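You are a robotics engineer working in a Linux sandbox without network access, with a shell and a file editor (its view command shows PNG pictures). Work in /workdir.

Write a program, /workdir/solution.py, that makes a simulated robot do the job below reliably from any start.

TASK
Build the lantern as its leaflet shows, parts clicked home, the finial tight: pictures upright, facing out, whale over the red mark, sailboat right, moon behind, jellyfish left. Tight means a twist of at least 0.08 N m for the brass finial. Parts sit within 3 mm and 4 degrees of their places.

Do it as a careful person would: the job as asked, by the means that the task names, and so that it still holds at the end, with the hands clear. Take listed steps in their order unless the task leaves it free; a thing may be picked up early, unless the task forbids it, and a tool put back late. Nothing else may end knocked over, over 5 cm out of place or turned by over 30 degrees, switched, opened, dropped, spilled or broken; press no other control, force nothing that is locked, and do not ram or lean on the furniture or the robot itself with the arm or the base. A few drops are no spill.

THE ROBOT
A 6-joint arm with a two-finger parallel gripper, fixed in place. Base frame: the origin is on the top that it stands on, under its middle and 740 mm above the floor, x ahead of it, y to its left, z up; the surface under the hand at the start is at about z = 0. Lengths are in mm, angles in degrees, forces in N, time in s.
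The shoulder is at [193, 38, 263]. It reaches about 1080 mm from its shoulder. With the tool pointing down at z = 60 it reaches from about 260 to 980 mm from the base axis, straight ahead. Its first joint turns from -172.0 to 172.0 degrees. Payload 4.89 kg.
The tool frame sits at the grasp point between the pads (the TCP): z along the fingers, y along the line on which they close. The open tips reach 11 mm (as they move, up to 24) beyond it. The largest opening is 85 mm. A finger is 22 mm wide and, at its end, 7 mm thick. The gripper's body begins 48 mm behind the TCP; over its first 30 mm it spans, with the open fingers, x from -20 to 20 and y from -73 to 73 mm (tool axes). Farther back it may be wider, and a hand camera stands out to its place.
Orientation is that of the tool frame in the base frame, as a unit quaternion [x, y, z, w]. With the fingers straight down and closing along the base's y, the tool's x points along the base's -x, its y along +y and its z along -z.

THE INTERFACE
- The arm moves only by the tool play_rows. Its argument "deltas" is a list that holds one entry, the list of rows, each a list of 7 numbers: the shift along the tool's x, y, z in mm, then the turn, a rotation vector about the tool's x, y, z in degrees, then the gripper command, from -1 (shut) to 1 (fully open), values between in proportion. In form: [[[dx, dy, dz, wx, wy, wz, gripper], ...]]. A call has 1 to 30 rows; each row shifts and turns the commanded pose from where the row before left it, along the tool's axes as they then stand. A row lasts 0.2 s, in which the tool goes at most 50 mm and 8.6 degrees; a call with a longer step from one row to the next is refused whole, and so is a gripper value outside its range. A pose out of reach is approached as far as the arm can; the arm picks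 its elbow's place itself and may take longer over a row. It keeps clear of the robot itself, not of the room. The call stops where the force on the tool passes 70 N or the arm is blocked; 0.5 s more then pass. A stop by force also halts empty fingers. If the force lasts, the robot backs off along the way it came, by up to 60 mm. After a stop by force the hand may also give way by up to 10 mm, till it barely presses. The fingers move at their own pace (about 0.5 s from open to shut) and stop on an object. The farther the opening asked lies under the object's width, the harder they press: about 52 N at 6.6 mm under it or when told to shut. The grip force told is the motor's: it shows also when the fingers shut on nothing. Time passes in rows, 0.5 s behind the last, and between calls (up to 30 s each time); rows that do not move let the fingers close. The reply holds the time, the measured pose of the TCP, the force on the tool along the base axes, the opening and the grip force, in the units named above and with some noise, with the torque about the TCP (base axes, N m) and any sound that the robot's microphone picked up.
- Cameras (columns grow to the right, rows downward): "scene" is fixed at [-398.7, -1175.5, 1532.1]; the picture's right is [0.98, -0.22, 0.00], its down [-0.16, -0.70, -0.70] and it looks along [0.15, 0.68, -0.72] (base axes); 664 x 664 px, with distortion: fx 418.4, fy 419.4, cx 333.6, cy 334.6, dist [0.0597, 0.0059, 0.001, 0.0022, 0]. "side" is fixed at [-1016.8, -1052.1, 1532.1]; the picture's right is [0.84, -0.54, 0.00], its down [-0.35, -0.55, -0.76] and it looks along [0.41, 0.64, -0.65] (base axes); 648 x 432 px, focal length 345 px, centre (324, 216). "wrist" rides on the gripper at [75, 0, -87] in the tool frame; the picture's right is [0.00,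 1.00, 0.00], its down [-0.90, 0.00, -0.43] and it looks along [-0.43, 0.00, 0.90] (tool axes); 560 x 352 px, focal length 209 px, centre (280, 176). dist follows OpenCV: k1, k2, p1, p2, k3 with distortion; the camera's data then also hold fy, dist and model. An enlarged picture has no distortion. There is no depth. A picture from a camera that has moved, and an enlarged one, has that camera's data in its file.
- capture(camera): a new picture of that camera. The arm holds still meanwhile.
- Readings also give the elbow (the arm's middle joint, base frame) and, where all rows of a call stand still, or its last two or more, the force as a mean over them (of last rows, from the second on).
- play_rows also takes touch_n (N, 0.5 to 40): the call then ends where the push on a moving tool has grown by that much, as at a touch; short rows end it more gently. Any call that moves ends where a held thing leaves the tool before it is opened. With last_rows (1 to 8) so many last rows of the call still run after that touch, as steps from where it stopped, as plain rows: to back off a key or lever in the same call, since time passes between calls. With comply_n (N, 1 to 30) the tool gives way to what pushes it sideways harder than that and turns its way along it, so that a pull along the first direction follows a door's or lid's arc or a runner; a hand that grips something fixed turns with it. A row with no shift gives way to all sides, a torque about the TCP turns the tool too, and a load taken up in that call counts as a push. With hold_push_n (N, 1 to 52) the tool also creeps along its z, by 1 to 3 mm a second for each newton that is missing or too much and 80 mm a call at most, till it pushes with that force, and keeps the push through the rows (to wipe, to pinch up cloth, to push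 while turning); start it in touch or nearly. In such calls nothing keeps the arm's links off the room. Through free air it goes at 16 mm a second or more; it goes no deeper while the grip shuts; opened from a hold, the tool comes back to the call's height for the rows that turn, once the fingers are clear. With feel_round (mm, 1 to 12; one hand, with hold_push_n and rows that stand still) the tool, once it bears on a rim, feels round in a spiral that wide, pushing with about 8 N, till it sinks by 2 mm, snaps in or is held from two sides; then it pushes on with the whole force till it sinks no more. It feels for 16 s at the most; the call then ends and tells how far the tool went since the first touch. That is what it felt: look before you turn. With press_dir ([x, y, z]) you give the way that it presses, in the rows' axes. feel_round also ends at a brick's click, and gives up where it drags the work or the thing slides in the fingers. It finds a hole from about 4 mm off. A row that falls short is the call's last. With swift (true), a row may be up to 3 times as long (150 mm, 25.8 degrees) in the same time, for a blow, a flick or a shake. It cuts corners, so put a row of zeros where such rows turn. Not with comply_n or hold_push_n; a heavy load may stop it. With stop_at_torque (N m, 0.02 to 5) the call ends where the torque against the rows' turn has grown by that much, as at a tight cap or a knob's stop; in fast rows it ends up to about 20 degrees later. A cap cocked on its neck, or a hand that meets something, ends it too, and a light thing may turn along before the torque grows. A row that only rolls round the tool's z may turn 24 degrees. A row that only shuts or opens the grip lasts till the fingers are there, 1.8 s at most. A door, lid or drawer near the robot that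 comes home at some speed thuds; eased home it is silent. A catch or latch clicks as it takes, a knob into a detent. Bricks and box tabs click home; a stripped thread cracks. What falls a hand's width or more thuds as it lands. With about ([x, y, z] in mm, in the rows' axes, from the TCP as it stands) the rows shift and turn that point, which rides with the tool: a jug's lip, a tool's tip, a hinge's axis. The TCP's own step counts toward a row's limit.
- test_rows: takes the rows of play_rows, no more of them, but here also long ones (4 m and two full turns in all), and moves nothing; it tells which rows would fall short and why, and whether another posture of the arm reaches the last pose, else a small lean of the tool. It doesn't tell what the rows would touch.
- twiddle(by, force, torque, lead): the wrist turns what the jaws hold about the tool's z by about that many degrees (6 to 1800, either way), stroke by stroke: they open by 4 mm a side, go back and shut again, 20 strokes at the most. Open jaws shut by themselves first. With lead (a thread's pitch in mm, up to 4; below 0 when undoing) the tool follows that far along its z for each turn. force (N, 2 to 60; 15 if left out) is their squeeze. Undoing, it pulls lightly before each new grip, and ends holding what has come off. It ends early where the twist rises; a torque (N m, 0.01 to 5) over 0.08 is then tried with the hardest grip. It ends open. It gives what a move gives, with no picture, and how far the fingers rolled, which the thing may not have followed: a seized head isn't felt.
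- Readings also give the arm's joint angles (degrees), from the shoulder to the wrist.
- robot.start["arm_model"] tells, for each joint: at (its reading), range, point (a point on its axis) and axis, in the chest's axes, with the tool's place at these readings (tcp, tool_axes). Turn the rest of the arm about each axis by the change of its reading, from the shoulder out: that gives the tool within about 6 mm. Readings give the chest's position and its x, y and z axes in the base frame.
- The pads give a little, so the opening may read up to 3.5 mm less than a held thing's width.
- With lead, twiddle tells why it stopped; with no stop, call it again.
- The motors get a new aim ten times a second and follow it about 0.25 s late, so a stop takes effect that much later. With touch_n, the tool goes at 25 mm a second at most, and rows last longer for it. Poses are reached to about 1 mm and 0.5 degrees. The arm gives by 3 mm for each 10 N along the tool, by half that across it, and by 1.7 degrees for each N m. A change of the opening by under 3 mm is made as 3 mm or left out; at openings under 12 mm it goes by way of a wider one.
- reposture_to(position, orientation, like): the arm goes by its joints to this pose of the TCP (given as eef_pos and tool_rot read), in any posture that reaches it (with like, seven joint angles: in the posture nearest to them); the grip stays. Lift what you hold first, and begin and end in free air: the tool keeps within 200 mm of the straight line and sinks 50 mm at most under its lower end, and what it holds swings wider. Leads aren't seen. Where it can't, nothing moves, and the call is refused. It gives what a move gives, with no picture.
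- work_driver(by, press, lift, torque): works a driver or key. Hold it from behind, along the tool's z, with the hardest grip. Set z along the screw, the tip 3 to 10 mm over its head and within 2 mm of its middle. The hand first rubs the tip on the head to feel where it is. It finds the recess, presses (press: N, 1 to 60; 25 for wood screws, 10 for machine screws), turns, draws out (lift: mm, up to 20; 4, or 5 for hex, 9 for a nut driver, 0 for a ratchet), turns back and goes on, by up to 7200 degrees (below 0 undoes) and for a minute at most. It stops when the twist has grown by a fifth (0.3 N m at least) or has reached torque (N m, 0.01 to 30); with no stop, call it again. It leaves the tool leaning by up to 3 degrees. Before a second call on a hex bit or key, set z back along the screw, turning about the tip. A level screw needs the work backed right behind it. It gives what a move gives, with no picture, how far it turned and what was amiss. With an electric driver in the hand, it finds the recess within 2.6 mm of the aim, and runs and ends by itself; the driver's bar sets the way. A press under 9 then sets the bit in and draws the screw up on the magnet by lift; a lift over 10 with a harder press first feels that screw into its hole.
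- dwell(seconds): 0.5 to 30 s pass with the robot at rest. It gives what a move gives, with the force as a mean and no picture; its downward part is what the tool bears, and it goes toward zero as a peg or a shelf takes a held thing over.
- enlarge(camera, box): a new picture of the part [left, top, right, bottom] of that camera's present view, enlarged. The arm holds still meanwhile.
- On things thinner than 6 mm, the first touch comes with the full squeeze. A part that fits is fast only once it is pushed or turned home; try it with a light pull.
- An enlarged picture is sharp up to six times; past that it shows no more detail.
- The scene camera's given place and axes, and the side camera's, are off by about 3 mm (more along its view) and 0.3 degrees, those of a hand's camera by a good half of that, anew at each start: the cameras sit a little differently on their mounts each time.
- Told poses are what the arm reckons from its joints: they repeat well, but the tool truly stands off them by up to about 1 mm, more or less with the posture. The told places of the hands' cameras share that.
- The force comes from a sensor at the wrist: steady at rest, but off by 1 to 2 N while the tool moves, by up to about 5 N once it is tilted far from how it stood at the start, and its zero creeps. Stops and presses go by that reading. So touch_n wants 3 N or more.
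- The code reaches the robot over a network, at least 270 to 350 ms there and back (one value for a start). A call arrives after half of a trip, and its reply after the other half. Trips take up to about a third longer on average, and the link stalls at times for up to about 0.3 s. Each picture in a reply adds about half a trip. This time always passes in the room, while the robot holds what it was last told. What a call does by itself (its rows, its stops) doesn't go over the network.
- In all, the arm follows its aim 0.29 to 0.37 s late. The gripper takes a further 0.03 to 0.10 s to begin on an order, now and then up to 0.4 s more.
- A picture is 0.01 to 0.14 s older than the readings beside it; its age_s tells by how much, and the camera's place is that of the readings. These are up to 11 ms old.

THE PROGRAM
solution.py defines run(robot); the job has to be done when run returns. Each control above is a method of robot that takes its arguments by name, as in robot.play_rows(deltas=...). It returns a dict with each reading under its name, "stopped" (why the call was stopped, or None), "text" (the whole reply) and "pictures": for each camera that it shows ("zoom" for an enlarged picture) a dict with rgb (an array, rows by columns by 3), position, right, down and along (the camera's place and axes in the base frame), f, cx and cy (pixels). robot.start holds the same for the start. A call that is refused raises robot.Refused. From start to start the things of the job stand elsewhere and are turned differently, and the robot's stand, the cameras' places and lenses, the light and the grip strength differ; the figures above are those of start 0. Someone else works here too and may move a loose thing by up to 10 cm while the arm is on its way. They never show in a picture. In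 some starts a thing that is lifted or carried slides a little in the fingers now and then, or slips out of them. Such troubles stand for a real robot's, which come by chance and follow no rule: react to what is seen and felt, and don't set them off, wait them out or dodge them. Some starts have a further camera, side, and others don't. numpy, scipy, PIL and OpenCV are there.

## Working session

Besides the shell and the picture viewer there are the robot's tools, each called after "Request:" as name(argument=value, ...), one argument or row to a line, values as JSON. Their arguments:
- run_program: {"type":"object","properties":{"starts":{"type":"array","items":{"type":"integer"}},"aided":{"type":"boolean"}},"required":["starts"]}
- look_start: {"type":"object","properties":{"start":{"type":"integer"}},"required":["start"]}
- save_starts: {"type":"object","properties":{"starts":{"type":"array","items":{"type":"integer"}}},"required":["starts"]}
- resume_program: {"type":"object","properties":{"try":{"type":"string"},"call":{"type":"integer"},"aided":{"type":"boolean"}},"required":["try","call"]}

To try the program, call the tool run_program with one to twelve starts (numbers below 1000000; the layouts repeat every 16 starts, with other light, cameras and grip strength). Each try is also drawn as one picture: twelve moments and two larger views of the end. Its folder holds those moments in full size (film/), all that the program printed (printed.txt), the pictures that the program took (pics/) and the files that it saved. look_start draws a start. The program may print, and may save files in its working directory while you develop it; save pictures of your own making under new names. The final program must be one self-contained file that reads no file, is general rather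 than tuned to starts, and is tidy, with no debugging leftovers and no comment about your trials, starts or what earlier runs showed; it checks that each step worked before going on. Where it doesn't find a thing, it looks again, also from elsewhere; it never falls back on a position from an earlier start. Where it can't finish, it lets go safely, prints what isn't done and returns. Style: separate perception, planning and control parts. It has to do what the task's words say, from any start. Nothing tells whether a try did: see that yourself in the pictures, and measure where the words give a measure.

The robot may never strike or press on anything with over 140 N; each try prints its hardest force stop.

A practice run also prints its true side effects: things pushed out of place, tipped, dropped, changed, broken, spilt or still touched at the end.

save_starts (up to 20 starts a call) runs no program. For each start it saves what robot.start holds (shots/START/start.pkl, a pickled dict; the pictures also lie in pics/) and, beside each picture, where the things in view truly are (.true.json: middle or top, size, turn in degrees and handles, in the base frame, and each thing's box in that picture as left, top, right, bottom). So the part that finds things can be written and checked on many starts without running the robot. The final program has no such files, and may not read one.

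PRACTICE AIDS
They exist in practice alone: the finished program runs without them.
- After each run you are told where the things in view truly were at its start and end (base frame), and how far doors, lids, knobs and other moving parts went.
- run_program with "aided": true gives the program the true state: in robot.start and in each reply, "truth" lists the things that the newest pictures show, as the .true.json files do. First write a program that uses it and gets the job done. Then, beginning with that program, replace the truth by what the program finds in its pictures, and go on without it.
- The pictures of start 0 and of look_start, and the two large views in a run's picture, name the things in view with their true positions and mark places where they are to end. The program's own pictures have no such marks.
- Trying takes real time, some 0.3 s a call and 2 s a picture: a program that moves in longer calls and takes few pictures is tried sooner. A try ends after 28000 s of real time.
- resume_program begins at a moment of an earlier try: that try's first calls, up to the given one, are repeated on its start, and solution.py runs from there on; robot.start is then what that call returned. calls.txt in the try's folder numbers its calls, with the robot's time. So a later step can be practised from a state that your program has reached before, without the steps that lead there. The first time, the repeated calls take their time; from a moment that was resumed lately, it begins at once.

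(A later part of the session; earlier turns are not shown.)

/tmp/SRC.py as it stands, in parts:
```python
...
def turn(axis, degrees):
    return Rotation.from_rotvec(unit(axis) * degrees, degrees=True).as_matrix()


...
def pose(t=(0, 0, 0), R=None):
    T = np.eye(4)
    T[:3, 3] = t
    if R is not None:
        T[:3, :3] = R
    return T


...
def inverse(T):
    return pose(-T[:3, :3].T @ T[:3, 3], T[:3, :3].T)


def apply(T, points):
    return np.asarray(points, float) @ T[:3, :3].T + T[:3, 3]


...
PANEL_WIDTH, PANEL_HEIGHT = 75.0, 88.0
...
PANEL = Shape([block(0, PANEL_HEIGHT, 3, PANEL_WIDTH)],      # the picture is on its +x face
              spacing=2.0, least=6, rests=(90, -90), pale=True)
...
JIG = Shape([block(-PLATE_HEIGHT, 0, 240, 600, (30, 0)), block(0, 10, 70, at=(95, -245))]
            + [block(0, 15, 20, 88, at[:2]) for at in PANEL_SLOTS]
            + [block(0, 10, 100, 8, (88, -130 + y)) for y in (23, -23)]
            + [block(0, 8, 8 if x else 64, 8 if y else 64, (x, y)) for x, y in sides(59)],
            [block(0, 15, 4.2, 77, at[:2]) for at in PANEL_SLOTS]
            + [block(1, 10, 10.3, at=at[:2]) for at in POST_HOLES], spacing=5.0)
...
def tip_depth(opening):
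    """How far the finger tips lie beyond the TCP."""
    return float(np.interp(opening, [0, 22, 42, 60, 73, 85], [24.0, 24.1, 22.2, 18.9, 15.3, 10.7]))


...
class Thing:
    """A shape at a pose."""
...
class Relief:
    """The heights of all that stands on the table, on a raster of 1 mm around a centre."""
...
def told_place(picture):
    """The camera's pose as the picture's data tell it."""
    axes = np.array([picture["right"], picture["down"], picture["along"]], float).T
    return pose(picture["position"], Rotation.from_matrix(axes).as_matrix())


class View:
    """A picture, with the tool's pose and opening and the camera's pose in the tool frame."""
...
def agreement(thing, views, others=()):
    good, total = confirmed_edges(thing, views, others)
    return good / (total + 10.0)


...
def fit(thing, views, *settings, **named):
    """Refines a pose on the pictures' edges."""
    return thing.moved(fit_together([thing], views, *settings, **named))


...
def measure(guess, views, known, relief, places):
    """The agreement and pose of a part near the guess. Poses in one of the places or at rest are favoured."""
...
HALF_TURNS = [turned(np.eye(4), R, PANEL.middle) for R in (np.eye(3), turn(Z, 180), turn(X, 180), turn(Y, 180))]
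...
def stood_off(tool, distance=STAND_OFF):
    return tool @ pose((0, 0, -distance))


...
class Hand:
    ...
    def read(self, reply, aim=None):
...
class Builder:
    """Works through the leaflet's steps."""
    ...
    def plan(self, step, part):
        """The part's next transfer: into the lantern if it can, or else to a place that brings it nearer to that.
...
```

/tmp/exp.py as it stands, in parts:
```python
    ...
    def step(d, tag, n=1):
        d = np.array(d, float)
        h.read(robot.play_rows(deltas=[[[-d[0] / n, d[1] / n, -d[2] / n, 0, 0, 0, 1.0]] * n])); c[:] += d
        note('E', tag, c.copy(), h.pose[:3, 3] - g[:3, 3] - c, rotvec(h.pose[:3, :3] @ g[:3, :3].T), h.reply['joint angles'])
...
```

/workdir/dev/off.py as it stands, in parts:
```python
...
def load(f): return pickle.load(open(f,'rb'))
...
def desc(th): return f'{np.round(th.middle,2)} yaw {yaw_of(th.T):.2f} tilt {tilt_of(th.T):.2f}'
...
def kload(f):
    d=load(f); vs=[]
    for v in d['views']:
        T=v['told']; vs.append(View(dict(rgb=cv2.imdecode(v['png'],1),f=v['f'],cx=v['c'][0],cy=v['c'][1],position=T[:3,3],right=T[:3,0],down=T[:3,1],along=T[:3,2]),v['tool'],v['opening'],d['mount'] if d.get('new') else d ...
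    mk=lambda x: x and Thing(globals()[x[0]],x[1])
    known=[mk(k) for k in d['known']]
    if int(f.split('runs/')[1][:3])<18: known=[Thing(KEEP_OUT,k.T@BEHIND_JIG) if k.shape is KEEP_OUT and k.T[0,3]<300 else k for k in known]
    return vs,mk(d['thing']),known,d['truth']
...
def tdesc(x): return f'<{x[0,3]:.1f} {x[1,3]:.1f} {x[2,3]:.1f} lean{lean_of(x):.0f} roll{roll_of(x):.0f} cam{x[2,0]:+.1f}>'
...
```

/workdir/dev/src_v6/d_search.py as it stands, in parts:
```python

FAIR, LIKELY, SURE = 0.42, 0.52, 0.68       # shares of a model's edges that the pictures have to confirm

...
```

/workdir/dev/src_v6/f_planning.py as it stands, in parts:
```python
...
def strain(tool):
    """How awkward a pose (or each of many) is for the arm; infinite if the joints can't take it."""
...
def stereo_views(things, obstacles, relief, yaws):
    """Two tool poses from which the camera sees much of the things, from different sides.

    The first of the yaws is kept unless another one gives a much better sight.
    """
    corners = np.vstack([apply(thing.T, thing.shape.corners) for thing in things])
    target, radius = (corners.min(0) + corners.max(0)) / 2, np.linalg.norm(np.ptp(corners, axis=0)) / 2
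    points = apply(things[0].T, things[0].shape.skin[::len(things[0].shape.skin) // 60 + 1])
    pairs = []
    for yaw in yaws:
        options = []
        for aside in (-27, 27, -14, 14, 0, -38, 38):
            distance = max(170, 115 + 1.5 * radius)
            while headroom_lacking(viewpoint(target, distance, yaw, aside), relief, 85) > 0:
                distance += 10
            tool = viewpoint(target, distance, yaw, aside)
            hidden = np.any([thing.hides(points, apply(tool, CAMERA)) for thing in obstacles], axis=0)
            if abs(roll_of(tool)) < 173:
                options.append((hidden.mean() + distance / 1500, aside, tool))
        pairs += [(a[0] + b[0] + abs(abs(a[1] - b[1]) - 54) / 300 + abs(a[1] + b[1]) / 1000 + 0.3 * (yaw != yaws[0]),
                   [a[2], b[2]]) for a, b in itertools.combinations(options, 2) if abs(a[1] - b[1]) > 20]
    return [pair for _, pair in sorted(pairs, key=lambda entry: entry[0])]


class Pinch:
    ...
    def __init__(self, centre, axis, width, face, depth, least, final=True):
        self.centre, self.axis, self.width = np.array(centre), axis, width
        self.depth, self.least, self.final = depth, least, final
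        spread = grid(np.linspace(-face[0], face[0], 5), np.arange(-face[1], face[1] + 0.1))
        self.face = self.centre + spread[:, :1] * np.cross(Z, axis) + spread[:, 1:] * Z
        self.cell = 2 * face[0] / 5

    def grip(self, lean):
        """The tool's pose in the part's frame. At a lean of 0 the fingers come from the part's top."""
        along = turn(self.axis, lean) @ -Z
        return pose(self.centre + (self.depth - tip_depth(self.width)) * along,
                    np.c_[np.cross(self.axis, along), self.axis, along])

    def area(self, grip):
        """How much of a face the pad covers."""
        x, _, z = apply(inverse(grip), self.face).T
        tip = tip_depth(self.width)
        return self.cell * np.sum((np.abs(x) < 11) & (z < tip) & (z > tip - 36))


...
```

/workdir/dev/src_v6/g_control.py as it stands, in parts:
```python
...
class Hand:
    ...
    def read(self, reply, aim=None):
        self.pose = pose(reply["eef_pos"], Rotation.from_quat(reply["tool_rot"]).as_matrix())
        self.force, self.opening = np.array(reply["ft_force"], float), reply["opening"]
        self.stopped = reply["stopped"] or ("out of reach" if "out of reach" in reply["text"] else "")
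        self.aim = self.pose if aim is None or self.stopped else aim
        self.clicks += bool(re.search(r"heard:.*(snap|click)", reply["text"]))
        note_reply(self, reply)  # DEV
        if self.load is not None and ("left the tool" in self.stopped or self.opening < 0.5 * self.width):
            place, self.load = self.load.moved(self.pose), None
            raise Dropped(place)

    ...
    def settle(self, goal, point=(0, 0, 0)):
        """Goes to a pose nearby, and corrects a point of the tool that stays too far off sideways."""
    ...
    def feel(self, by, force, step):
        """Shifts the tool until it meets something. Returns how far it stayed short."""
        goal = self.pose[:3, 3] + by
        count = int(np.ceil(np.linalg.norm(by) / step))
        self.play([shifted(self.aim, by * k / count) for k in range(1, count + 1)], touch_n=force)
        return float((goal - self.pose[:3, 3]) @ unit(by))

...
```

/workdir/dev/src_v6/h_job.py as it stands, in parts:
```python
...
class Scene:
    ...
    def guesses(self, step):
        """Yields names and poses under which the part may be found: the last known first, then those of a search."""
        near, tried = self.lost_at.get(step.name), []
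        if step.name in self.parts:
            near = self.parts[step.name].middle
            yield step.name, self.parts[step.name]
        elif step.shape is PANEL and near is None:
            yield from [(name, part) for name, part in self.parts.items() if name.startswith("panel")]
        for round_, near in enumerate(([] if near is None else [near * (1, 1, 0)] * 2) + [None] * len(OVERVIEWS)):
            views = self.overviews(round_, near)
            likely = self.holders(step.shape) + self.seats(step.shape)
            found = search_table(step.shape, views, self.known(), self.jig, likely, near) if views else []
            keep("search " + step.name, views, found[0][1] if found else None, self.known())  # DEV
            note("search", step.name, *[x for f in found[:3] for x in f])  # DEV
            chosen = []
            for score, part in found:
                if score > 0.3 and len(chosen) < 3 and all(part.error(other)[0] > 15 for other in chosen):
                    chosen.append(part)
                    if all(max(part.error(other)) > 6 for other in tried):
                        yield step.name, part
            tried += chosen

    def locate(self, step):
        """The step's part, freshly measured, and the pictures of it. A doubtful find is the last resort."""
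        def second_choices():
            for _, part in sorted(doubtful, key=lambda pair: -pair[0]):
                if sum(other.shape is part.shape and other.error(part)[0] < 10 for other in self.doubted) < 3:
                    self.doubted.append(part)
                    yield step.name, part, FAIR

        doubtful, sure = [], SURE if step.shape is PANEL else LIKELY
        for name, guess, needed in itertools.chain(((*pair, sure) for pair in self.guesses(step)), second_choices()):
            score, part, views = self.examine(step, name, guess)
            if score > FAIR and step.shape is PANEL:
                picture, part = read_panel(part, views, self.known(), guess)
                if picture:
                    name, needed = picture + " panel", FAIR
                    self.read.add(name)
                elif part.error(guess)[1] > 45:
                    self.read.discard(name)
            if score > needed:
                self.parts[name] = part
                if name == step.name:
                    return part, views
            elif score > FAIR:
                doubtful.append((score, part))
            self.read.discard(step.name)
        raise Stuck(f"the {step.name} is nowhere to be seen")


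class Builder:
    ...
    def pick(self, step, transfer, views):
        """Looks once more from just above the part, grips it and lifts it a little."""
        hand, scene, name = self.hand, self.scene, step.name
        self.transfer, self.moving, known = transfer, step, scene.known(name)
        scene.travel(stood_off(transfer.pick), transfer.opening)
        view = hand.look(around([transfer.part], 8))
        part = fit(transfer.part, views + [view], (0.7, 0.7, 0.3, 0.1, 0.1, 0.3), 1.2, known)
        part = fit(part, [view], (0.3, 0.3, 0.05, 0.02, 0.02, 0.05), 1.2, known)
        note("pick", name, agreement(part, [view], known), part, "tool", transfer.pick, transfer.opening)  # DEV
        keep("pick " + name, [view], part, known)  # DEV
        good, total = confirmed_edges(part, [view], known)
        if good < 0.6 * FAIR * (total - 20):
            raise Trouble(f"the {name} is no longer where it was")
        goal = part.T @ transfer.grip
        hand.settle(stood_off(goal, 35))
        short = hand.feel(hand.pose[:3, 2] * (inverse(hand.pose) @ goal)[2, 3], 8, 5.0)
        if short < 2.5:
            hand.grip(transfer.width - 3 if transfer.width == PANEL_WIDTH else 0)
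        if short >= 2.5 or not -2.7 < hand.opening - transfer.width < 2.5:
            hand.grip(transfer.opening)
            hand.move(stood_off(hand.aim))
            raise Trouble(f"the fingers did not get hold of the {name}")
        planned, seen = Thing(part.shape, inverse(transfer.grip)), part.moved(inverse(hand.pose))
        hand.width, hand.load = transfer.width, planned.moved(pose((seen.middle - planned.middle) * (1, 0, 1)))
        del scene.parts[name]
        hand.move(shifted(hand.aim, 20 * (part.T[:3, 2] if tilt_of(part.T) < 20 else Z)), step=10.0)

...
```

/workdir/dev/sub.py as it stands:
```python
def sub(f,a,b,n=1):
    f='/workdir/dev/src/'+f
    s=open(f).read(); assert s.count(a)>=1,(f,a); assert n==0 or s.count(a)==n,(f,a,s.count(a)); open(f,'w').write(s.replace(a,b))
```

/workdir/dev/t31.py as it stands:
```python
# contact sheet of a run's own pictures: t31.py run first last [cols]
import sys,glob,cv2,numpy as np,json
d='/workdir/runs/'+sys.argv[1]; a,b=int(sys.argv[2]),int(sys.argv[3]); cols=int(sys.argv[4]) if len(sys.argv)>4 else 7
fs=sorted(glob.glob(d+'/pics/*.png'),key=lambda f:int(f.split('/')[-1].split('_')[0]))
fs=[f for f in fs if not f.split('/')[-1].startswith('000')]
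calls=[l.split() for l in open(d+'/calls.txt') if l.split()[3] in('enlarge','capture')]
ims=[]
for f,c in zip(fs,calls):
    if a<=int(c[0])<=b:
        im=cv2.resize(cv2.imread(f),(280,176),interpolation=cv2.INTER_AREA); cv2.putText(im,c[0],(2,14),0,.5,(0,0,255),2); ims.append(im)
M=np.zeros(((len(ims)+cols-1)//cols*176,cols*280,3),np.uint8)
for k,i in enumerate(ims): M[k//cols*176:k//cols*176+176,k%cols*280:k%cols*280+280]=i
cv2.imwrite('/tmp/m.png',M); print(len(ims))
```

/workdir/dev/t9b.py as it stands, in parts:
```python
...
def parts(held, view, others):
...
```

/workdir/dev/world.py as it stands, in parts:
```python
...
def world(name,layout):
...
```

```bash
cd /workdir/dev; python3 - <<'E'
exec(open('/workdir/dev/sub.py').read())
sub('f_planning.py','''                options.append((hidden.mean() + distance / 1500, aside, tool))
''','''                options.append((hidden.mean() + distance / 1500 + min(strain(tool), 60) / 100, aside, tool))
''')
sub('h_job.py','''        part = fit(part, [view], (0.3, 0.3, 0.05, 0.02, 0.02, 0.05), 1.2, known)
''','''        part = fit(part, [view], (0.3, 0.3, 0.05, 0.02, 0.02, 0.05), 1.2, known)
        farther = fit(transfer.part, [view], (1.5, 1.5, 0.3, 0.02, 0.02, 0.3), 3.5, known)
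        if agreement(farther, [view], known) > max(LIKELY, agreement(part, [view], known) + 0.2):
            part = farther
''')
sub('h_job.py','''        """Yields names and poses under which the part may be found: the last known first, then those of a search."""
        near, tried = self.lost_at.get(step.name), []
        if step.name in self.parts:
            near = self.parts[step.name].middle
            yield step.name, self.parts[step.name]
        elif step.shape is PANEL and near is None:
            yield from [(name, part) for name, part in self.parts.items() if name.startswith("panel")]
''','''        """Yields names and poses under which the part may be found, each with the agreement that would confirm it.

        The last known pose comes first, then those of a search.
        """
        near, tried, sure = self.lost_at.get(step.name), [], SURE if step.shape is PANEL else LIKELY
        if step.name in self.parts:
            near = self.parts[step.name].middle
            yield step.name, self.parts[step.name], sure
        elif step.shape is PANEL and near is None:
            yield from [(name, part, sure) for name, part in self.parts.items() if name.startswith("panel")]
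''')
sub('h_job.py','''                        yield step.name, part
            tried''','''                        yield step.name, part, LIKELY if score > STRIKING else sure
            tried''')
sub('h_job.py','''        doubtful, sure = [], SURE if step.shape is PANEL else LIKELY
        for name, guess, needed in itertools.chain(((*pair, sure) for pair in self.guesses(step)), second_choices()):
''','''        doubtful = []
        for name, guess, needed in itertools.chain(self.guesses(step), second_choices()):
''')
sub('d_search.py','FAIR, LIKELY, SURE = 0.42, 0.52, 0.68       # shares','FAIR, LIKELY, SURE, STRIKING = 0.42, 0.52, 0.68, 0.82     # shares')
E
cat > t32.py <<'E'
# pick check on saved pick views: how often does the wider fit take over, and by how much
exec(open('/workdir/dev/off.py').read())
n=0
for f in sorted(sum([glob.glob(f'../runs/{p}/k*_pick_*.pkl') for p in sys.argv[1:]],[])):
    vs,part,known,tr=kload(f); n+=1
    far=fit(part,vs,(1.5,1.5,0.3,0.02,0.02,0.3),3.5,known); a,b=agreement(part,vs,known),agreement(far,vs,known)
    if b>max(LIKELY,a+0.2) or a<0.4: print(f[8:-4],round(float(a),2),round(float(b),2),(far.middle-part.middle).round(1))
print(n)
E
python3 t32.py '026*' '019*' '022_start10[68]' '022_start110'; python3 build.py dev x_resume.py
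```

```text
022_start106/k007_pick_LED_puck 0.19 0.19 [-0.6  0.2 -0. ]
022_start106/k063_pick_moon_panel 0.69 0.91 [-0.  -0.7 -0.2]
022_start108/k051_pick_top_frame 0.56 0.78 [-0.2 -0.4 -0.6]
022_start110/k048_pick_sailboat_panel 0.67 0.9 [ 0.2 -0.3 -0.4]
022_start110/k086_pick_finial 0.02 0.02 [0.3 0.  0. ]
026_start204/k003_pick_jellyfish_panel 0.21 0.93 [-1.8 -2.1 -0. ]
026_start204/k005_pick_jellyfish_panel 0.19 0.94 [-1.8 -1.9 -0. ]
026_start204/k007_pick_jellyfish_panel 0.11 0.94 [-2.3 -1.7  0.3]
026_start204/k009_pick_jellyfish_panel 0.22 0.93 [-1.7 -1.9 -0. ]
026_start204/k018_pick_jellyfish_panel 0.02 0.02 [ 0.1 -0.   0. ]
169
dev 2208 lines
```

Request:
resume_program(
  try="025_start204",
  call=334,
  aided=true,
)

```text
start 204: the program ran to its end; ended at 853 s after 94 calls; force stops 0; side effects: none; picture: runs/028_start204/film.png
truly, at the start (base frame, mm): whale panel middle [200.0, -255.0, 53.0], turned -90.0 degrees; sailboat panel middle [310.0, -365.0, 53.0], turned -90.0 degrees; moon panel middle [200.0, -365.0, 53.0], turned -90.0 degrees; jellyfish panel middle [310.0, -255.0, 53.0], turned -90.0 degrees; lantern top frame middle [323.0, -620.0, 24.0], turned -90.0 degrees; led puck middle [225.0, -605.0, 21.0], turned -90.0 degrees; grooved post middle [307.0, -712.0, 63.0], turned -90.0 degrees; grooved post middle [307.0, -758.0, 63.0], turned -90.0 degrees; grooved post middle [353.0, -712.0, 63.0], turned -90.0 degrees; grooved post middle [353.0, -758.0, 63.0], turned -90.0 degrees; lantern roof middle [164.0, -783.0, 40.0], turned -38.0 degrees; brass finial middle [120.0, -659.0, 11.0], turned 75.0 degrees; lantern base middle [235.0, -490.0, 18.0], turned -90.0 degrees; slotted jig plate middle [265.0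, -490.0, 12.0], turned -90.0 degrees; lantern leaflet middle [548.0, -434.0, 133.0], turned -92.0 degrees
truly, at the end (base frame, mm): whale panel middle [193.0, -490.0, 71.0], turned -90.0 degrees; sailboat panel middle [235.0, -530.0, 71.0], turned 0.0 degrees; moon panel middle [276.0, -490.0, 71.0], turned 90.0 degrees; jellyfish panel middle [235.0, -448.0, 71.0], turned 180.0 degrees; lantern top frame middle [323.0, -620.0, 24.0], turned -90.0 degrees; led puck middle [235.0, -490.0, 28.0], turned -90.0 degrees; grooved post middle [194.0, -448.0, 70.0], turned -90.0 degrees; grooved post middle [193.0, -530.0, 70.0], turned -90.0 degrees; grooved post middle [276.0, -449.0, 70.0], turned -90.0 degrees; grooved post middle [275.0, -531.0, 70.0], turned -90.0 degrees; lantern roof middle [164.0, -783.0, 40.0], turned -38.0 degrees; brass finial middle [120.0, -659.0, 11.0], turned 75.0 degrees; lantern base middle [235.0, -490.0, 18.0], turned -90.0 degrees; slotted jig plate middle [265.0, -490.0, 12.0], turned -90.0 degrees; lantern leaflet middle [548.0, -434.0, 133.0], turned -92.0 degrees
Stopped: end of the test.
Not done: top frame, roof, finial
```

```bash
cd /workdir/dev; cp final_v1.py ../solution.py; ls ../runs | tail -4; grep -n "farther\|STRIKING" src/*.py | cut -c1-140; L=../runs/028_start204/log.txt; grep -v '^      \.' $L | cut -c1-175; echo; grep -A7 '^pick' $L | grep '^      \. [0-9]\|^pick' | cut -c1-190
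```

```text
025_start208
025_start209
026_start204
028_start204
src/d_search.py:3:FAIR, LIKELY, SURE, STRIKING = 0.42, 0.52, 0.68, 0.82     # shares of a model's edges that the pictures have to confirm
src/h_job.py:237:                        yield step.name, part, LIKELY if score > STRIKING else sure
src/h_job.py:387:        farther = fit(transfer.part, [view], (1.5, 1.5, 0.3, 0.02, 0.02, 0.3), 3.5, known)
src/h_job.py:388:        if agreement(farther, [view], known) > max(LIKELY, agreement(part, [view], known) + 0.2):
src/h_job.py:389:            part = farther
   truth jellyfish panel [264.0, -254.0, 19.0] -90.00 101 # 1
search jellyfish panel 0.80 [263.4 -251.6 18.9 y-2.0 t80.5] 0.80 [263.4 -251.6 18.9 y-2.0 t80.5] 0.50 [262.9 -251.9 25.3 y-0.3 t90.0]
examine jellyfish panel 0.78 [263.0 -251.9 18.6 y-0.3 t79.6] guess [263.4 -251.6 18.9 y-2.0 t80.5]
   truth jellyfish panel [264.0, -254.0, 19.0] -90.00 101 # 2
read 0.19 jellyfish
STEP jellyfish panel error 203.66 114.38
carry jellyfish panel [235.1 -446.7 106.0 y90.0 t0.0] tool <235.1 -462.1 152.4 lean45 roll3>
pick jellyfish panel 0.20 [263.0 -251.9 18.5 y-0.3 t79.6] tool <305.9 -252.0 42.1 lean35 roll136> 85
   truth jellyfish panel [255.0, -285.0, 11.0] -92.00 90 # 3
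TROUBLE jellyfish panel the jellyfish panel is no longer where it was
examine jellyfish panel 0.55 [253.8 -282.8 10.6 y-1.1 t90.0] guess [263.0 -251.9 18.6 y-0.3 t79.6]
   truth jellyfish panel [255.0, -285.0, 11.0] -92.00 90 # 4
read 0.22 whale
   truth jellyfish panel [255.0, -285.0, 11.0] -92.00 90 # 5
search jellyfish panel 0.51 [253.0 -356.8 21.5 y163.1 t91.2] 0.54 [253.2 -357.2 19.5 y-171.1 t88.2] 0.52 [206.1 -345.1 70.2 y-82.9 t165.6]
examine jellyfish panel 0.46 [253.8 -356.8 20.3 y163.7 t92.1] guess [253.0 -356.8 21.5 y163.1 t91.2]
   truth jellyfish panel [255.0, -285.0, 11.0] -92.00 90 # 6
read 0.18 jellyfish
examine jellyfish panel 0.50 [194.9 -350.5 65.8 y178.3 t36.6] guess [206.1 -345.1 70.2 y-82.9 t165.6]
   truth jellyfish panel [255.0, -285.0, 11.0] -92.00 90 # 7
read 0.00 whale
   truth jellyfish panel [255.0, -285.0, 11.0] -92.00 90 # 8
search jellyfish panel 0.80 [252.9 -283.4 10.0 y175.3 t90.4] 0.79 [252.9 -283.4 10.1 y175.3 t90.4] 0.61 [374.7 -388.2 45.6 y15.0 t90.6]
examine jellyfish panel 0.80 [254.1 -283.3 10.7 y177.7 t90.0] guess [252.9 -283.4 10.0 y175.3 t90.4]
   truth jellyfish panel [255.0, -285.0, 11.0] -92.00 90 # 9
read 0.33 jellyfish
STEP jellyfish panel error 175.15 118.70
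carry jellyfish panel [235.1 -446.7 116.0 y90.0 t0.0] tool <235.1 -462.9 138.3 lean63 roll2>
pick jellyfish panel 0.90 [255.4 -282.7 10.0 y177.7 t90.0] tool <231.8 -282.4 26.9 lean27 roll-105> 85
   truth jellyfish panel [255.0, -285.0, 11.0] -92.00 90 # 10
far picture 0.86 0.22
   truth jellyfish panel [235.0, -486.0, 250.0] -40.00 1 # 11
hold 0.63 [236.0 -447.0 180.3 y90.4 t0.6] (-52.36 1.24 46.53) prior (-51.40 0.00 46.07) (0.19 0.13 -0.42)
   truth jellyfish panel [236.0, -448.0, 182.0] 180.00 2 # 12
support base 0.81 [235.0 -489.0 18.0 y0.1 t0.0] by (-0.03 -1.34 -0.00)
lower (0, 0) (0.16 -0.40 54.60)
sink 46.76 stopped in row 13: t
sink 37.39 
sink -5.10 
put jellyfish panel -5.10 0
support base 0.46 [234.5 -487.7 18.0 y-0.1 t0.0] by (-0.50 1.30 0.00)
examine jellyfish panel 0.90 [234.7 -446.0 71.4 y89.5 t0.0] guess [234.5 -447.9 71.0 y90.1 t0.1]
   truth jellyfish panel [235.0, -448.0, 71.0] 180.00 0 # 13
read 0.77 jellyfish
STEP jellyfish panel error 0.77 0.39

pick jellyfish panel 0.20 [263.0 -251.9 18.5 y-0.3 t79.6] tool <305.9 -252.0 42.1 lean35 roll136> 85
      . 703.30 <300.8 -342.2 109.0 lean0 roll-74> (0.38 0.02 0.03) F [0.7, 0.6, -0.2] T [-0.04, 0.12, 0.0] o 84.80 g 0.20  
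      . 706.70 <300.1 -161.6 108.7 lean0 roll-61> (-0.14 -0.17 -0.27) F [0.6, -0.9, 0.1] T [0.15, 0.08, -0.02] o 84.80 g 0.10  
pick jellyfish panel 0.90 [255.4 -282.7 10.0 y177.7 t90.0] tool <231.8 -282.4 26.9 lean27 roll-105> 85
      . 786.90 <217.5 -281.7 57.1 lean27 roll-108> (0.27 -0.55 -0.30) F [-0.1, -0.5, 0.2] T [0.04, -0.02, 0.04] o 84.80 g 0.10  
      . 788.50 <217.5 -281.7 57.1 lean27 roll-108> (0.38 -0.77 -0.42) F [-0.1, -0.9, 0.1] T [0.09, -0.03, 0.07] o 84.80 g 0.10  
      . 790.00 <216.9 -280.3 57.2 lean27 roll-108> (-0.16 0.50 -0.39) F [-0.1, -1.0, 0.1] T [0.11, -0.04, 0.07] o 84.80 g 0.00  
      . 791.60 <217.2 -281.3 57.9 lean27 roll-108> (-0.06 -0.02 0.30) F [0.0, -1.3, -0.3] T [0.11, -0.03, 0.05] o 84.80 g 0.00  
      . 794.10 <233.3 -282.5 26.2 lean27 roll-104> (0.01 -0.53 0.08) F [-0.1, -1.4, 0.2] T [0.17, -0.01, 0.11] o 84.80 g 0.10  
      . 795.70 <232.6 -282.4 27.6 lean27 roll-105> (-0.69 -0.43 1.48) F [-0.1, -0.9, 1.4] T [0.11, 0.09, 0.05] o 74.80 g 16.40  
```

```bash
cd /workdir/dev; cat > /tmp/a.py <<'E'
exec(open('/workdir/dev/off.py').read())
import os
d='/workdir/runs/025_start204'
ref=load('/workdir/shots/204/start.pkl'); told=inverse(pose(ref['eef_pos'],Rotation.from_quat(ref['tool_rot']).as_matrix()))@told_place(ref['pictures']['wrist'])
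st=load('/tmp/state.pkl'); mount=st['mount']; known=[Thing(globals()[n],T) for n,T in st['known']]
fs=[f for f in sorted(glob.glob(d+'/pics/*.png'),key=lambda f:int(os.path.basename(f).split('_')[0])) if not os.path.basename(f).startswith('000')]
calls=[int(l.split()[0]) for l in open(d+'/calls.txt') if l.split()[3] in('enlarge','capture')]
F=dict(zip(calls,fs))
def V(c):
    p=json.load(open(F[c][:-4]+'.json')); p['rgb']=cv2.imread(F[c])[...,::-1].copy(); return View(p,told_place(p)@inverse(told),85,mount)
jig=[k for k in known if k.shape is JIG][0]; relief=Relief([k for k in known],jig.middle)
guess=Thing(PANEL,pose((299,-252,10.5),turn(Y,-90)))
for a,b,c in ((335,337,341),(349,351,357),(397,399,405),(444,446,450),(505,507,513),(586,588,594),(644,646,650)):
    s,p=measure(guess,[V(a),V(b)],known,relief,[])
    t=V(c).tool@pose((0,0,45)); print(c,round(float(s),2),desc(p),'grip',tdesc(t),'tip z',round(apply(t,tip_depth(75)*Z)[2],1))
print([ (o,round(tip_depth(o),1)) for o in (72,75,78,80,85)])
E
python3 /tmp/a.py; sed -n '341,349p;405,412p' ../runs/025_start204/calls.txt | tr '\n' ';'
```

```text
341 0.83 [ 255.79 -251.38   10.9 ] yaw -0.17 tilt 90.00 grip <225.8 -252.1 25.2 lean0 roll-84 cam-0.0> tip z 10.7
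357 0.81 [ 255.93 -251.6    10.81] yaw -0.06 tilt 90.00 grip <225.6 -252.6 24.9 lean0 roll-83 cam-0.0> tip z 10.4
405 0.74 [ 255.72 -251.38   10.78] yaw -0.09 tilt 90.00 grip <224.6 -252.6 25.5 lean0 roll-83 cam+0.0> tip z 11.0
450 0.88 [ 255.97 -251.29   10.85] yaw 0.12 tilt 89.05 grip <279.9 -250.0 27.8 lean36 roll134 cam-0.6> tip z 16.1
513 0.79 [ 255.86 -249.78   10.87] yaw -0.24 tilt 90.00 grip <225.1 -250.9 25.1 lean0 roll-83 cam-0.0> tip z 10.6
594 0.83 [ 255.49 -249.95   10.76] yaw 0.34 tilt 90.00 grip <246.7 -251.4 27.4 lean18 roll-65 cam+0.3> tip z 13.6
650 0.87 [ 255.6  -249.83   10.84] yaw -0.53 tilt 90.00 grip <224.4 -250.6 25.7 lean0 roll-83 cam-0.0> tip z 11.2
[(72, 15.6), (75, 14.5), (78, 13.4), (80, 12.6), (85, 10.7)]
341 668.2 s enlarge;342 670.6 s play_rows;343 673.1 s play_rows;344 675.1 s play_rows;345 677.3 s play_rows;346 679.5 s play_rows;347 679.9 s test_rows;348 683.1 s play_rows;349 683.4 s enlarge;405 773.1 s enlarge;406 775.6 s play_rows;407 778.1 s play_rows;408 779.5 s play_rows;409 781.8 s play_rows;410 788.9 s play_rows;411 793.5 s play_rows;412 793.8 s enlarge;
```

```bash
cd /workdir/dev; cat >> /tmp/a.py <<'E'
exec(open('/workdir/dev/world.py').read())
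scene,step=world('jellyfish panel',204)
for k in list(scene.parts):
    scene.parts[k]=min((t for t in known if t.shape is scene.parts[k].shape),key=lambda t:np.linalg.norm(t.middle-scene.parts[k].middle))
s,p=measure(guess,[V(335),V(337)],known,relief,[])
for flip in HALF_TURNS:
    q=Thing(PANEL,p.T@flip)
    if q.T[2,0]>0: continue
    b=Builder.__new__(Builder); b.scene=scene; b.hand=scene.hand; b.failed=[]; b.visited=[]; scene.parts[step.name]=q
    t=b.plan(step,q); print(q.T[:3,2].round(1),tdesc(t.pick),'tip',apply(t.pick,tip_depth(75)*Z).round(1),'->',desc(Thing(PANEL,t.target)),tdesc(t.place))
    print('  stood off',tdesc(stood_off(t.pick)),'actual',tdesc(V(341).tool))
E
python3 /tmp/a.py | tail -4
```

```text
[ 1. -0. -0.] <281.5 -251.5 27.0 lean36 roll134 cam-0.6> tip [ 273.  -251.4   15.3] -> [ 235.07 -446.66  116.  ] yaw 89.96 tilt 0.00 <235.1 -462.8 141.7 lean54 roll2 cam+0.8>
  stood off <308.0 -251.5 63.4 lean36 roll137 cam-0.6> actual <225.6 -252.2 70.2 lean0 roll-84 cam-0.0>
[-1.  0.  0.] <224.8 -251.3 24.8 lean0 roll-83 cam+0.0> tip [ 224.8 -251.3   10.3] -> [  95.16 -417.55    1.5 ] yaw -90.00 tilt 90.00 <95.2 -448.5 15.4 lean0 roll167 cam+0.0>
  stood off <224.8 -251.3 69.8 lean0 roll-83 cam+0.0> actual <225.6 -252.2 70.2 lean0 roll-84 cam-0.0>
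```

```bash
cd /workdir/dev; python3 - <<'E'
exec(open('/workdir/dev/sub.py').read())
sub('f_planning.py','''        self.cell = 2 * face[0] / 5
''','''        self.cell, self.thin = 2 * face[0] / 5, face[0] < 2
''')
sub('f_planning.py','''        """How much of a face the pad covers."""
        x, _, z = apply(inverse(grip), self.face).T
        tip = tip_depth(self.width)
        return self.cell * np.sum((np.abs(x) < 11) & (z < tip) & (z > tip - 36))
''','''        """How much of a face the pad covers. A thin face counts only if the pad reaches across it."""
        x, _, z = apply(inverse(grip), self.face).T
        tip = tip_depth(self.width)
        covered = ((np.abs(x) < 11) & (z < tip) & (z > tip - 36)).reshape(5, -1)
        return 0.0 if self.thin and covered.any(1).sum() < 4 else self.cell * covered.sum()
''')
sub('g_control.py','''        self.stopped = reply["stopped"] or''','''        self.squeezing = reply["gripper_force"] > 3
        self.stopped = reply["stopped"] or''')
sub('g_control.py','''        if self.load is not None and ("left the tool" in self.stopped or self.opening < 0.5 * self.width):
''','''        empty = "left the tool" in self.stopped or self.opening < 0.5 * self.width or not self.squeezing
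        if self.load is not None and empty:
''')
sub('h_job.py','''        goal = part.T @ transfer.grip
        hand.settle(stood_off(goal, 35))
        short = hand.feel(hand.pose[:3, 2] * (inverse(hand.pose) @ goal)[2, 3], 8, 5.0)
        if short < 2.5:
            hand.grip(transfer.width - 3 if transfer.width == PANEL_WIDTH else 0)
        if short >= 2.5 or not -2.7 < hand.opening - transfer.width < 2.5:
''','''        by_edges = transfer.width == PANEL_WIDTH     # then gently, and with the tips bearing on the ground
        goal = stood_off(part.T @ transfer.grip, -1.0 * by_edges)
        hand.settle(stood_off(goal, 35))
        short = hand.feel(hand.pose[:3, 2] * (inverse(hand.pose) @ goal)[2, 3], 8, 5.0)
        if short < 2.5:
            hand.grip(transfer.width - 3 if by_edges else 0)
        if short >= 2.5 or not hand.squeezing or not -2.7 < hand.opening - transfer.width < 2.5:
''')
E
grep -h " g [0-9]" ../runs/028_start204/log.txt | awk '{for(i=1;i<=NF;i++) if($i=="o") printf "%s/%s ",$(i+1),$(i+3)}'; echo; python3 /tmp/a.py | tail -4; python3 t31.py 025_start204 660 990 8
```

```text
84.80/0.00 84.80/0.10 84.80/0.00 84.80/0.10 84.80/0.10 84.80/0.00 84.80/0.00 84.80/0.20 84.80/0.10 84.80/0.10 84.80/0.00 84.80/0.00 84.80/0.10 84.80/0.10 84.80/0.00 84.80/0.00 84.80/0.10 84.80/0.10 84.80/0.30 84.80/0.10 84.80/0.00 84.80/0.00 84.80/0.10 84.80/0.10 84.80/0.00 84.80/0.00 84.80/0.10 74.80/16.40 74.80/20.80 74.80/21.10 74.80/21.00 74.80/20.50 74.80/20.80 74.80/20.40 74.80/21.20 74.80/20.70 74.80/20.40 74.80/20.20 74.80/20.10 74.80/20.70 84.80/0.10 84.80/0.10 84.80/0.00 84.80/0.00 84.80/0.00 84.80/0.10 
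[ 1. -0. -0.] <281.5 -251.5 27.0 lean36 roll134 cam-0.6> tip [ 273.  -251.4   15.3] -> [ 235.07 -446.66  116.  ] yaw 89.96 tilt 0.00 <235.1 -462.8 141.7 lean54 roll2 cam+0.8>
  stood off <308.0 -251.5 63.4 lean36 roll137 cam-0.6> actual <225.6 -252.2 70.2 lean0 roll-84 cam-0.0>
[-1.  0.  0.] <227.2 -251.3 26.1 lean9 roll-75 cam+0.2> tip [ 224.9 -251.3   11.8] -> [  95.22 -477.55    1.5 ] yaw 90.00 tilt 90.00 <95.2 -449.0 16.7 lean9 roll-12 cam+0.2>
  stood off <234.2 -251.3 70.6 lean9 roll-74 cam+0.2> actual <225.6 -252.2 70.2 lean0 roll-84 cam-0.0>
71
```

View /tmp/m.png

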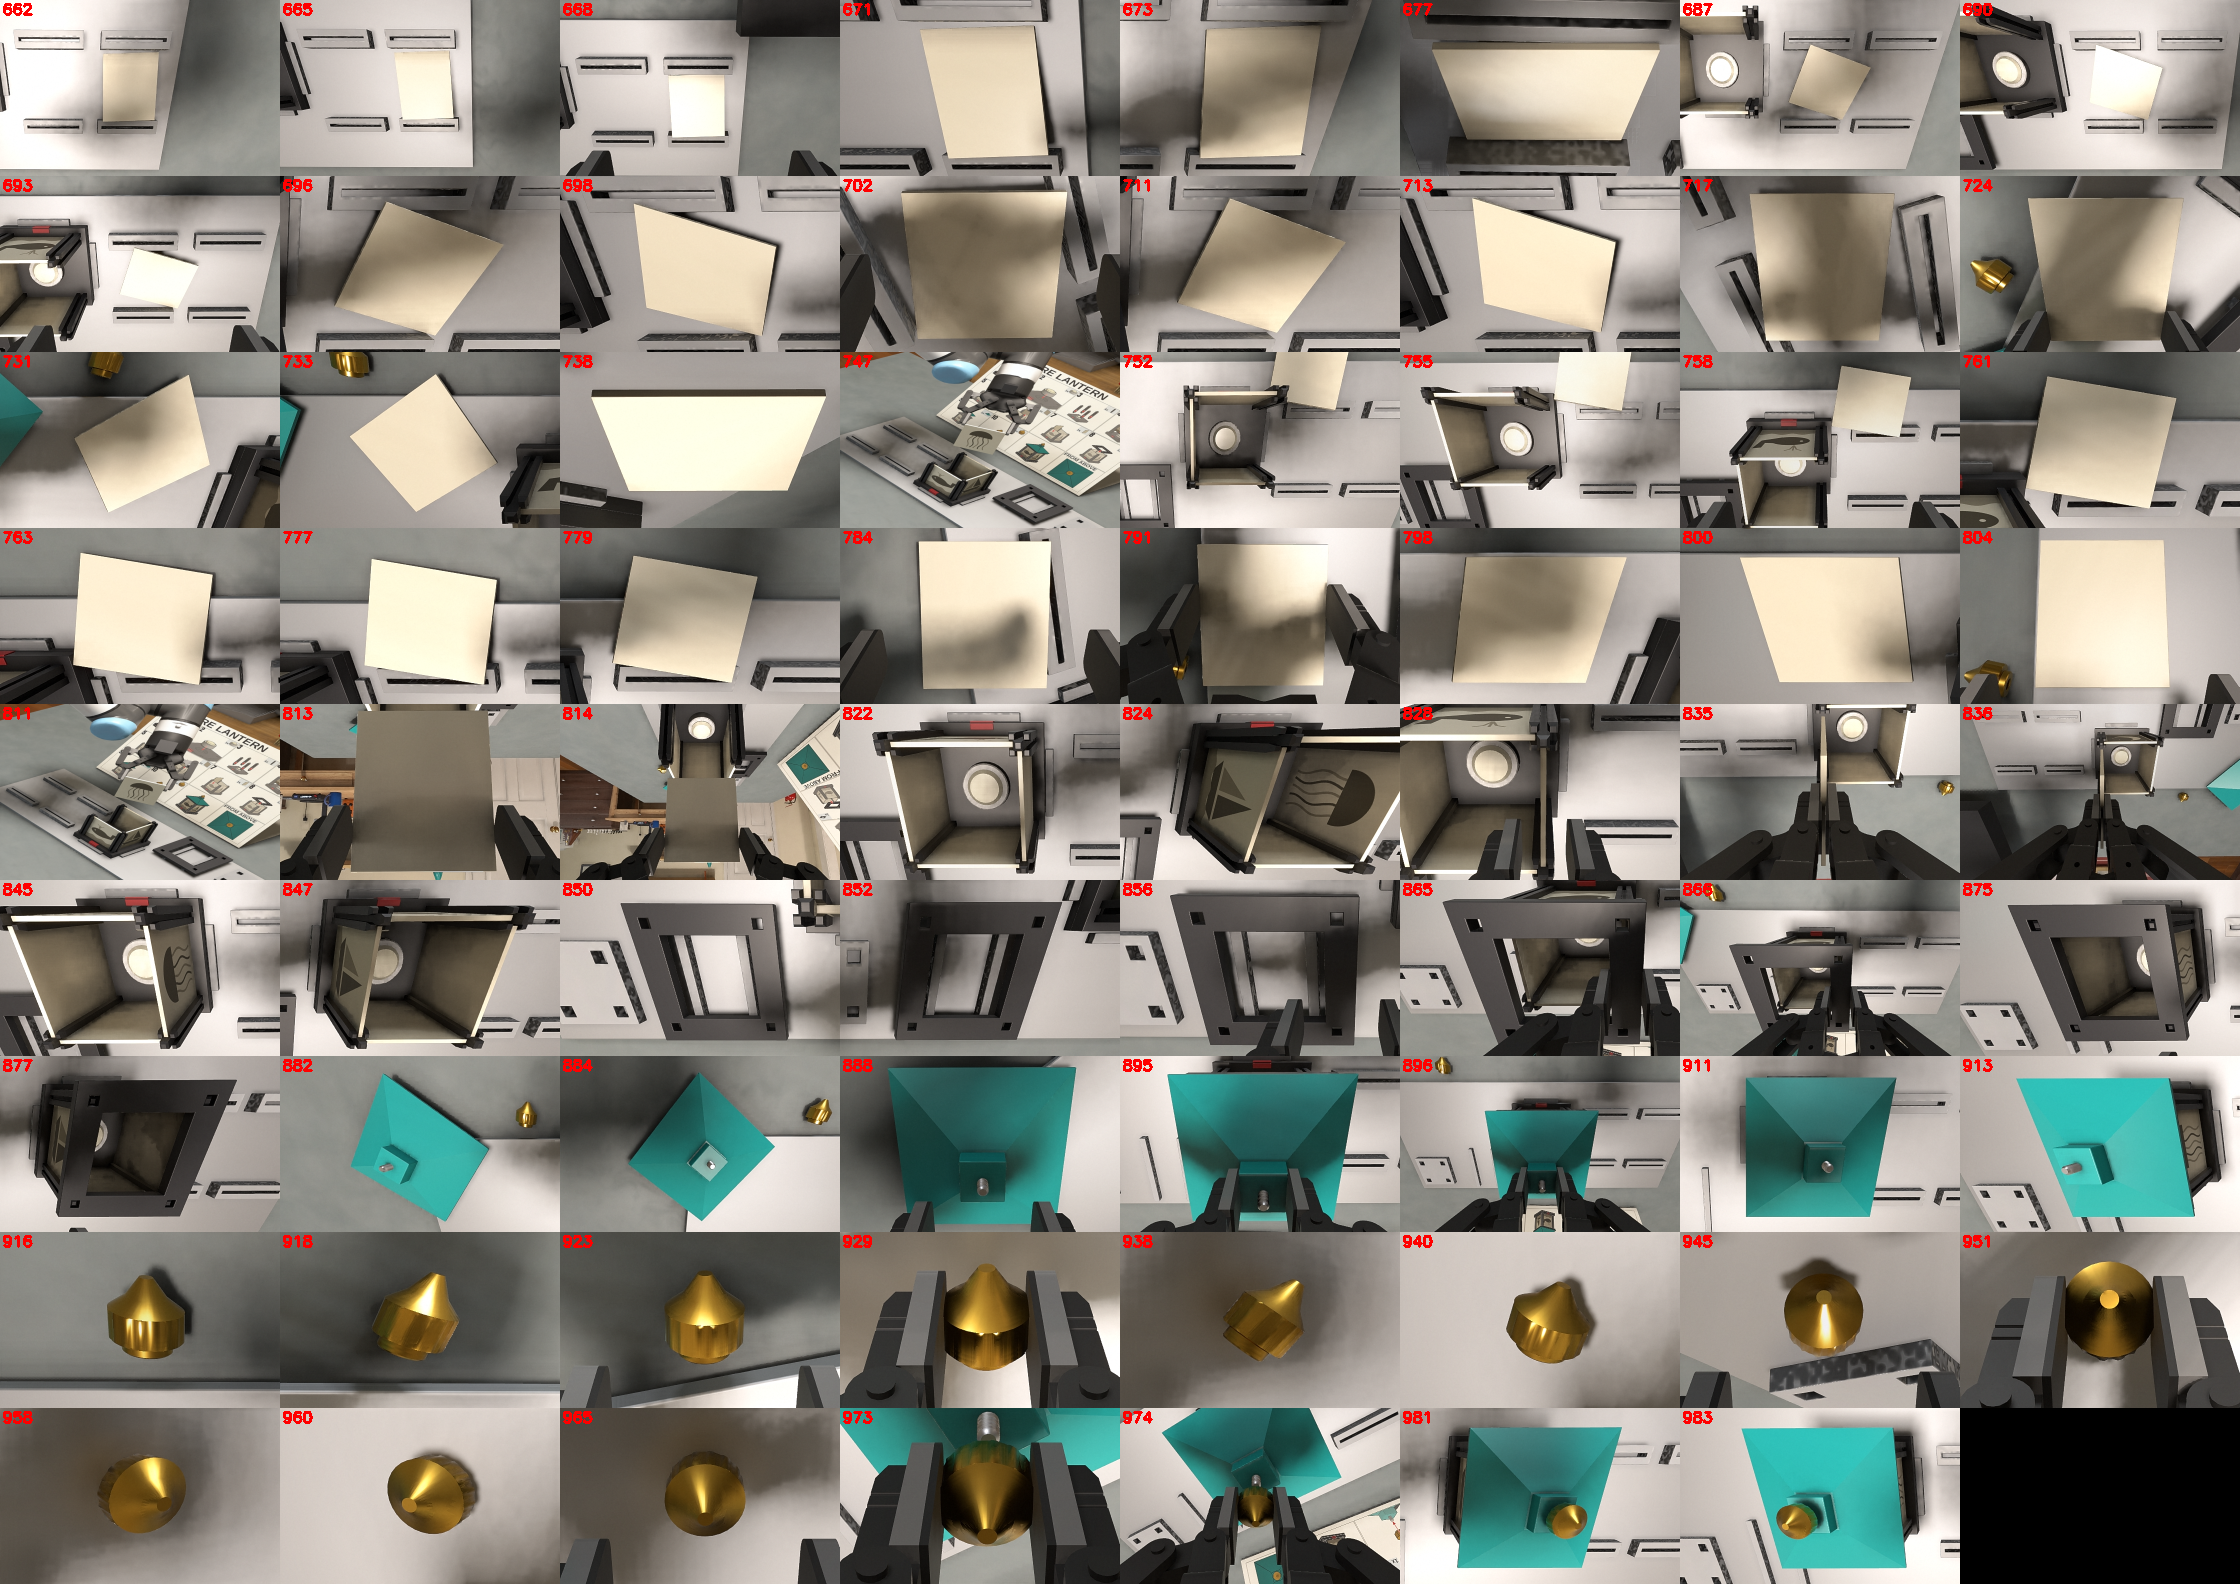

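```bash
cd /workdir; cat > solution.py <<'E'
def run(robot):
    print(robot.start["text"][:600])
E
sed -n '650,662p;677,687p;702,711p;738,752p;763,777p;895,911p' runs/025_start204/calls.txt | awk '{printf "%s:%s:%s ",$1,$2,substr($4,1,4)}'
```

```text
650:1310.4:enla 651:1312.9:play 652:1314.4:play 653:1316.0:play 654:1317.5:play 655:1320.1:play 656:1321.6:play 657:1324.0:play 658:1325.1:play 659:1326.8:play 660:1327.2:test 661:1330.2:play 662:1330.5:enla 677:1363.7:enla 678:1366.1:play 679:1368.6:play 680:1370.2:play 681:1372.5:play 682:1372.8:test 683:1377.9:play 684:1379.7:play 685:1380.0:test 686:1384.4:play 687:1384.7:enla 702:1419.2:enla 703:1421.7:play 704:1424.2:play 705:1425.6:play 706:1427.8:play 707:1429.9:play 708:1430.4:test 709:1432.7:play 710:1436.5:play 711:1436.8:enla 738:1500.9:enla 739:1503.3:play 740:1504.9:play 741:1507.2:play 742:1508.8:play 743:1511.1:play 744:1511.5:test 745:1518.5:play 746:1522.8:play 747:1523.1:enla 748:1531.1:play 749:1532.8:play 750:1533.2:test 751:1537.3:play 752:1537.6:enla 763:1560.3:enla 764:1563.9:test 765:1565.2:test 766:1565.9:test 767:1567.7:test 768:1572.1:play 769:1574.9:play 770:1578.0:play 771:1579.1:play 772:1581.1:play 773:1583.7:play 774:1584.1:test 775:1585.8:play 776:1589.8:play 777:1590.1:enla 895:1841.4:enla 896:1843.2:enla 897:1845.6:play 898:1849.1:play 899:1850.3:play 900:1851.4:play 901:1852.5:play 902:1853.7:play 903:1854.9:play 904:1856.0:play 905:1857.2:play 906:1858.3:play 907:1859.7:play 908:1862.2:play 909:1862.7:test 910:1865.0:play 911:1865.3:enla 
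```

Request:
resume_program(
  try="025_start204",
  call=750,
)

```text
start 204: the program ran to its end; ended at 1476 s after 0 calls; force stops 0; side effects: none; picture: runs/029_start204/film.png
truly, at the start (base frame, mm): whale panel middle [200.0, -255.0, 53.0], turned -90.0 degrees; sailboat panel middle [310.0, -365.0, 53.0], turned -90.0 degrees; moon panel middle [200.0, -365.0, 53.0], turned -90.0 degrees; jellyfish panel middle [310.0, -255.0, 53.0], turned -90.0 degrees; lantern top frame middle [323.0, -620.0, 24.0], turned -90.0 degrees; led puck middle [225.0, -605.0, 21.0], turned -90.0 degrees; grooved post middle [307.0, -712.0, 63.0], turned -90.0 degrees; grooved post middle [307.0, -758.0, 63.0], turned -90.0 degrees; grooved post middle [353.0, -712.0, 63.0], turned -90.0 degrees; grooved post middle [353.0, -758.0, 63.0], turned -90.0 degrees; lantern roof middle [164.0, -783.0, 40.0], turned -38.0 degrees; brass finial middle [120.0, -659.0, 11.0], turned 75.0 degrees; lantern base middle [235.0, -490.0, 18.0], turned -90.0 degrees; slotted jig plate middle [265.0, -490.0, 12.0], turned -90.0 degrees; lantern leaflet middle [548.0, -434.0, 133.0], turned -92.0 degrees
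truly, at the end (base frame, mm): whale panel middle [193.0, -490.0, 71.0], turned -90.0 degrees; sailboat panel middle [235.0, -531.0, 71.0], turned 0.0 degrees; moon panel middle [276.0, -490.0, 71.0], turned 90.0 degrees; jellyfish panel middle [255.0, -284.0, 11.0], turned -91.0 degrees; lantern top frame middle [323.0, -620.0, 24.0], turned -90.0 degrees; led puck middle [234.0, -490.0, 28.0], turned -90.0 degrees; grooved post middle [193.0, -449.0, 70.0], turned -90.0 degrees; grooved post middle [193.0, -531.0, 70.0], turned -90.0 degrees; grooved post middle [275.0, -449.0, 70.0], turned -90.0 degrees; grooved post middle [275.0, -531.0, 70.0], turned -90.0 degrees; lantern roof middle [164.0, -783.0, 40.0], turned -38.0 degrees; brass finial middle [120.0, -659.0, 11.0], turned 75.0 degrees
every row is in reach
```

```bash
cd /workdir; cp dev/final_v1.py solution.py
```

```text
(no output)
```

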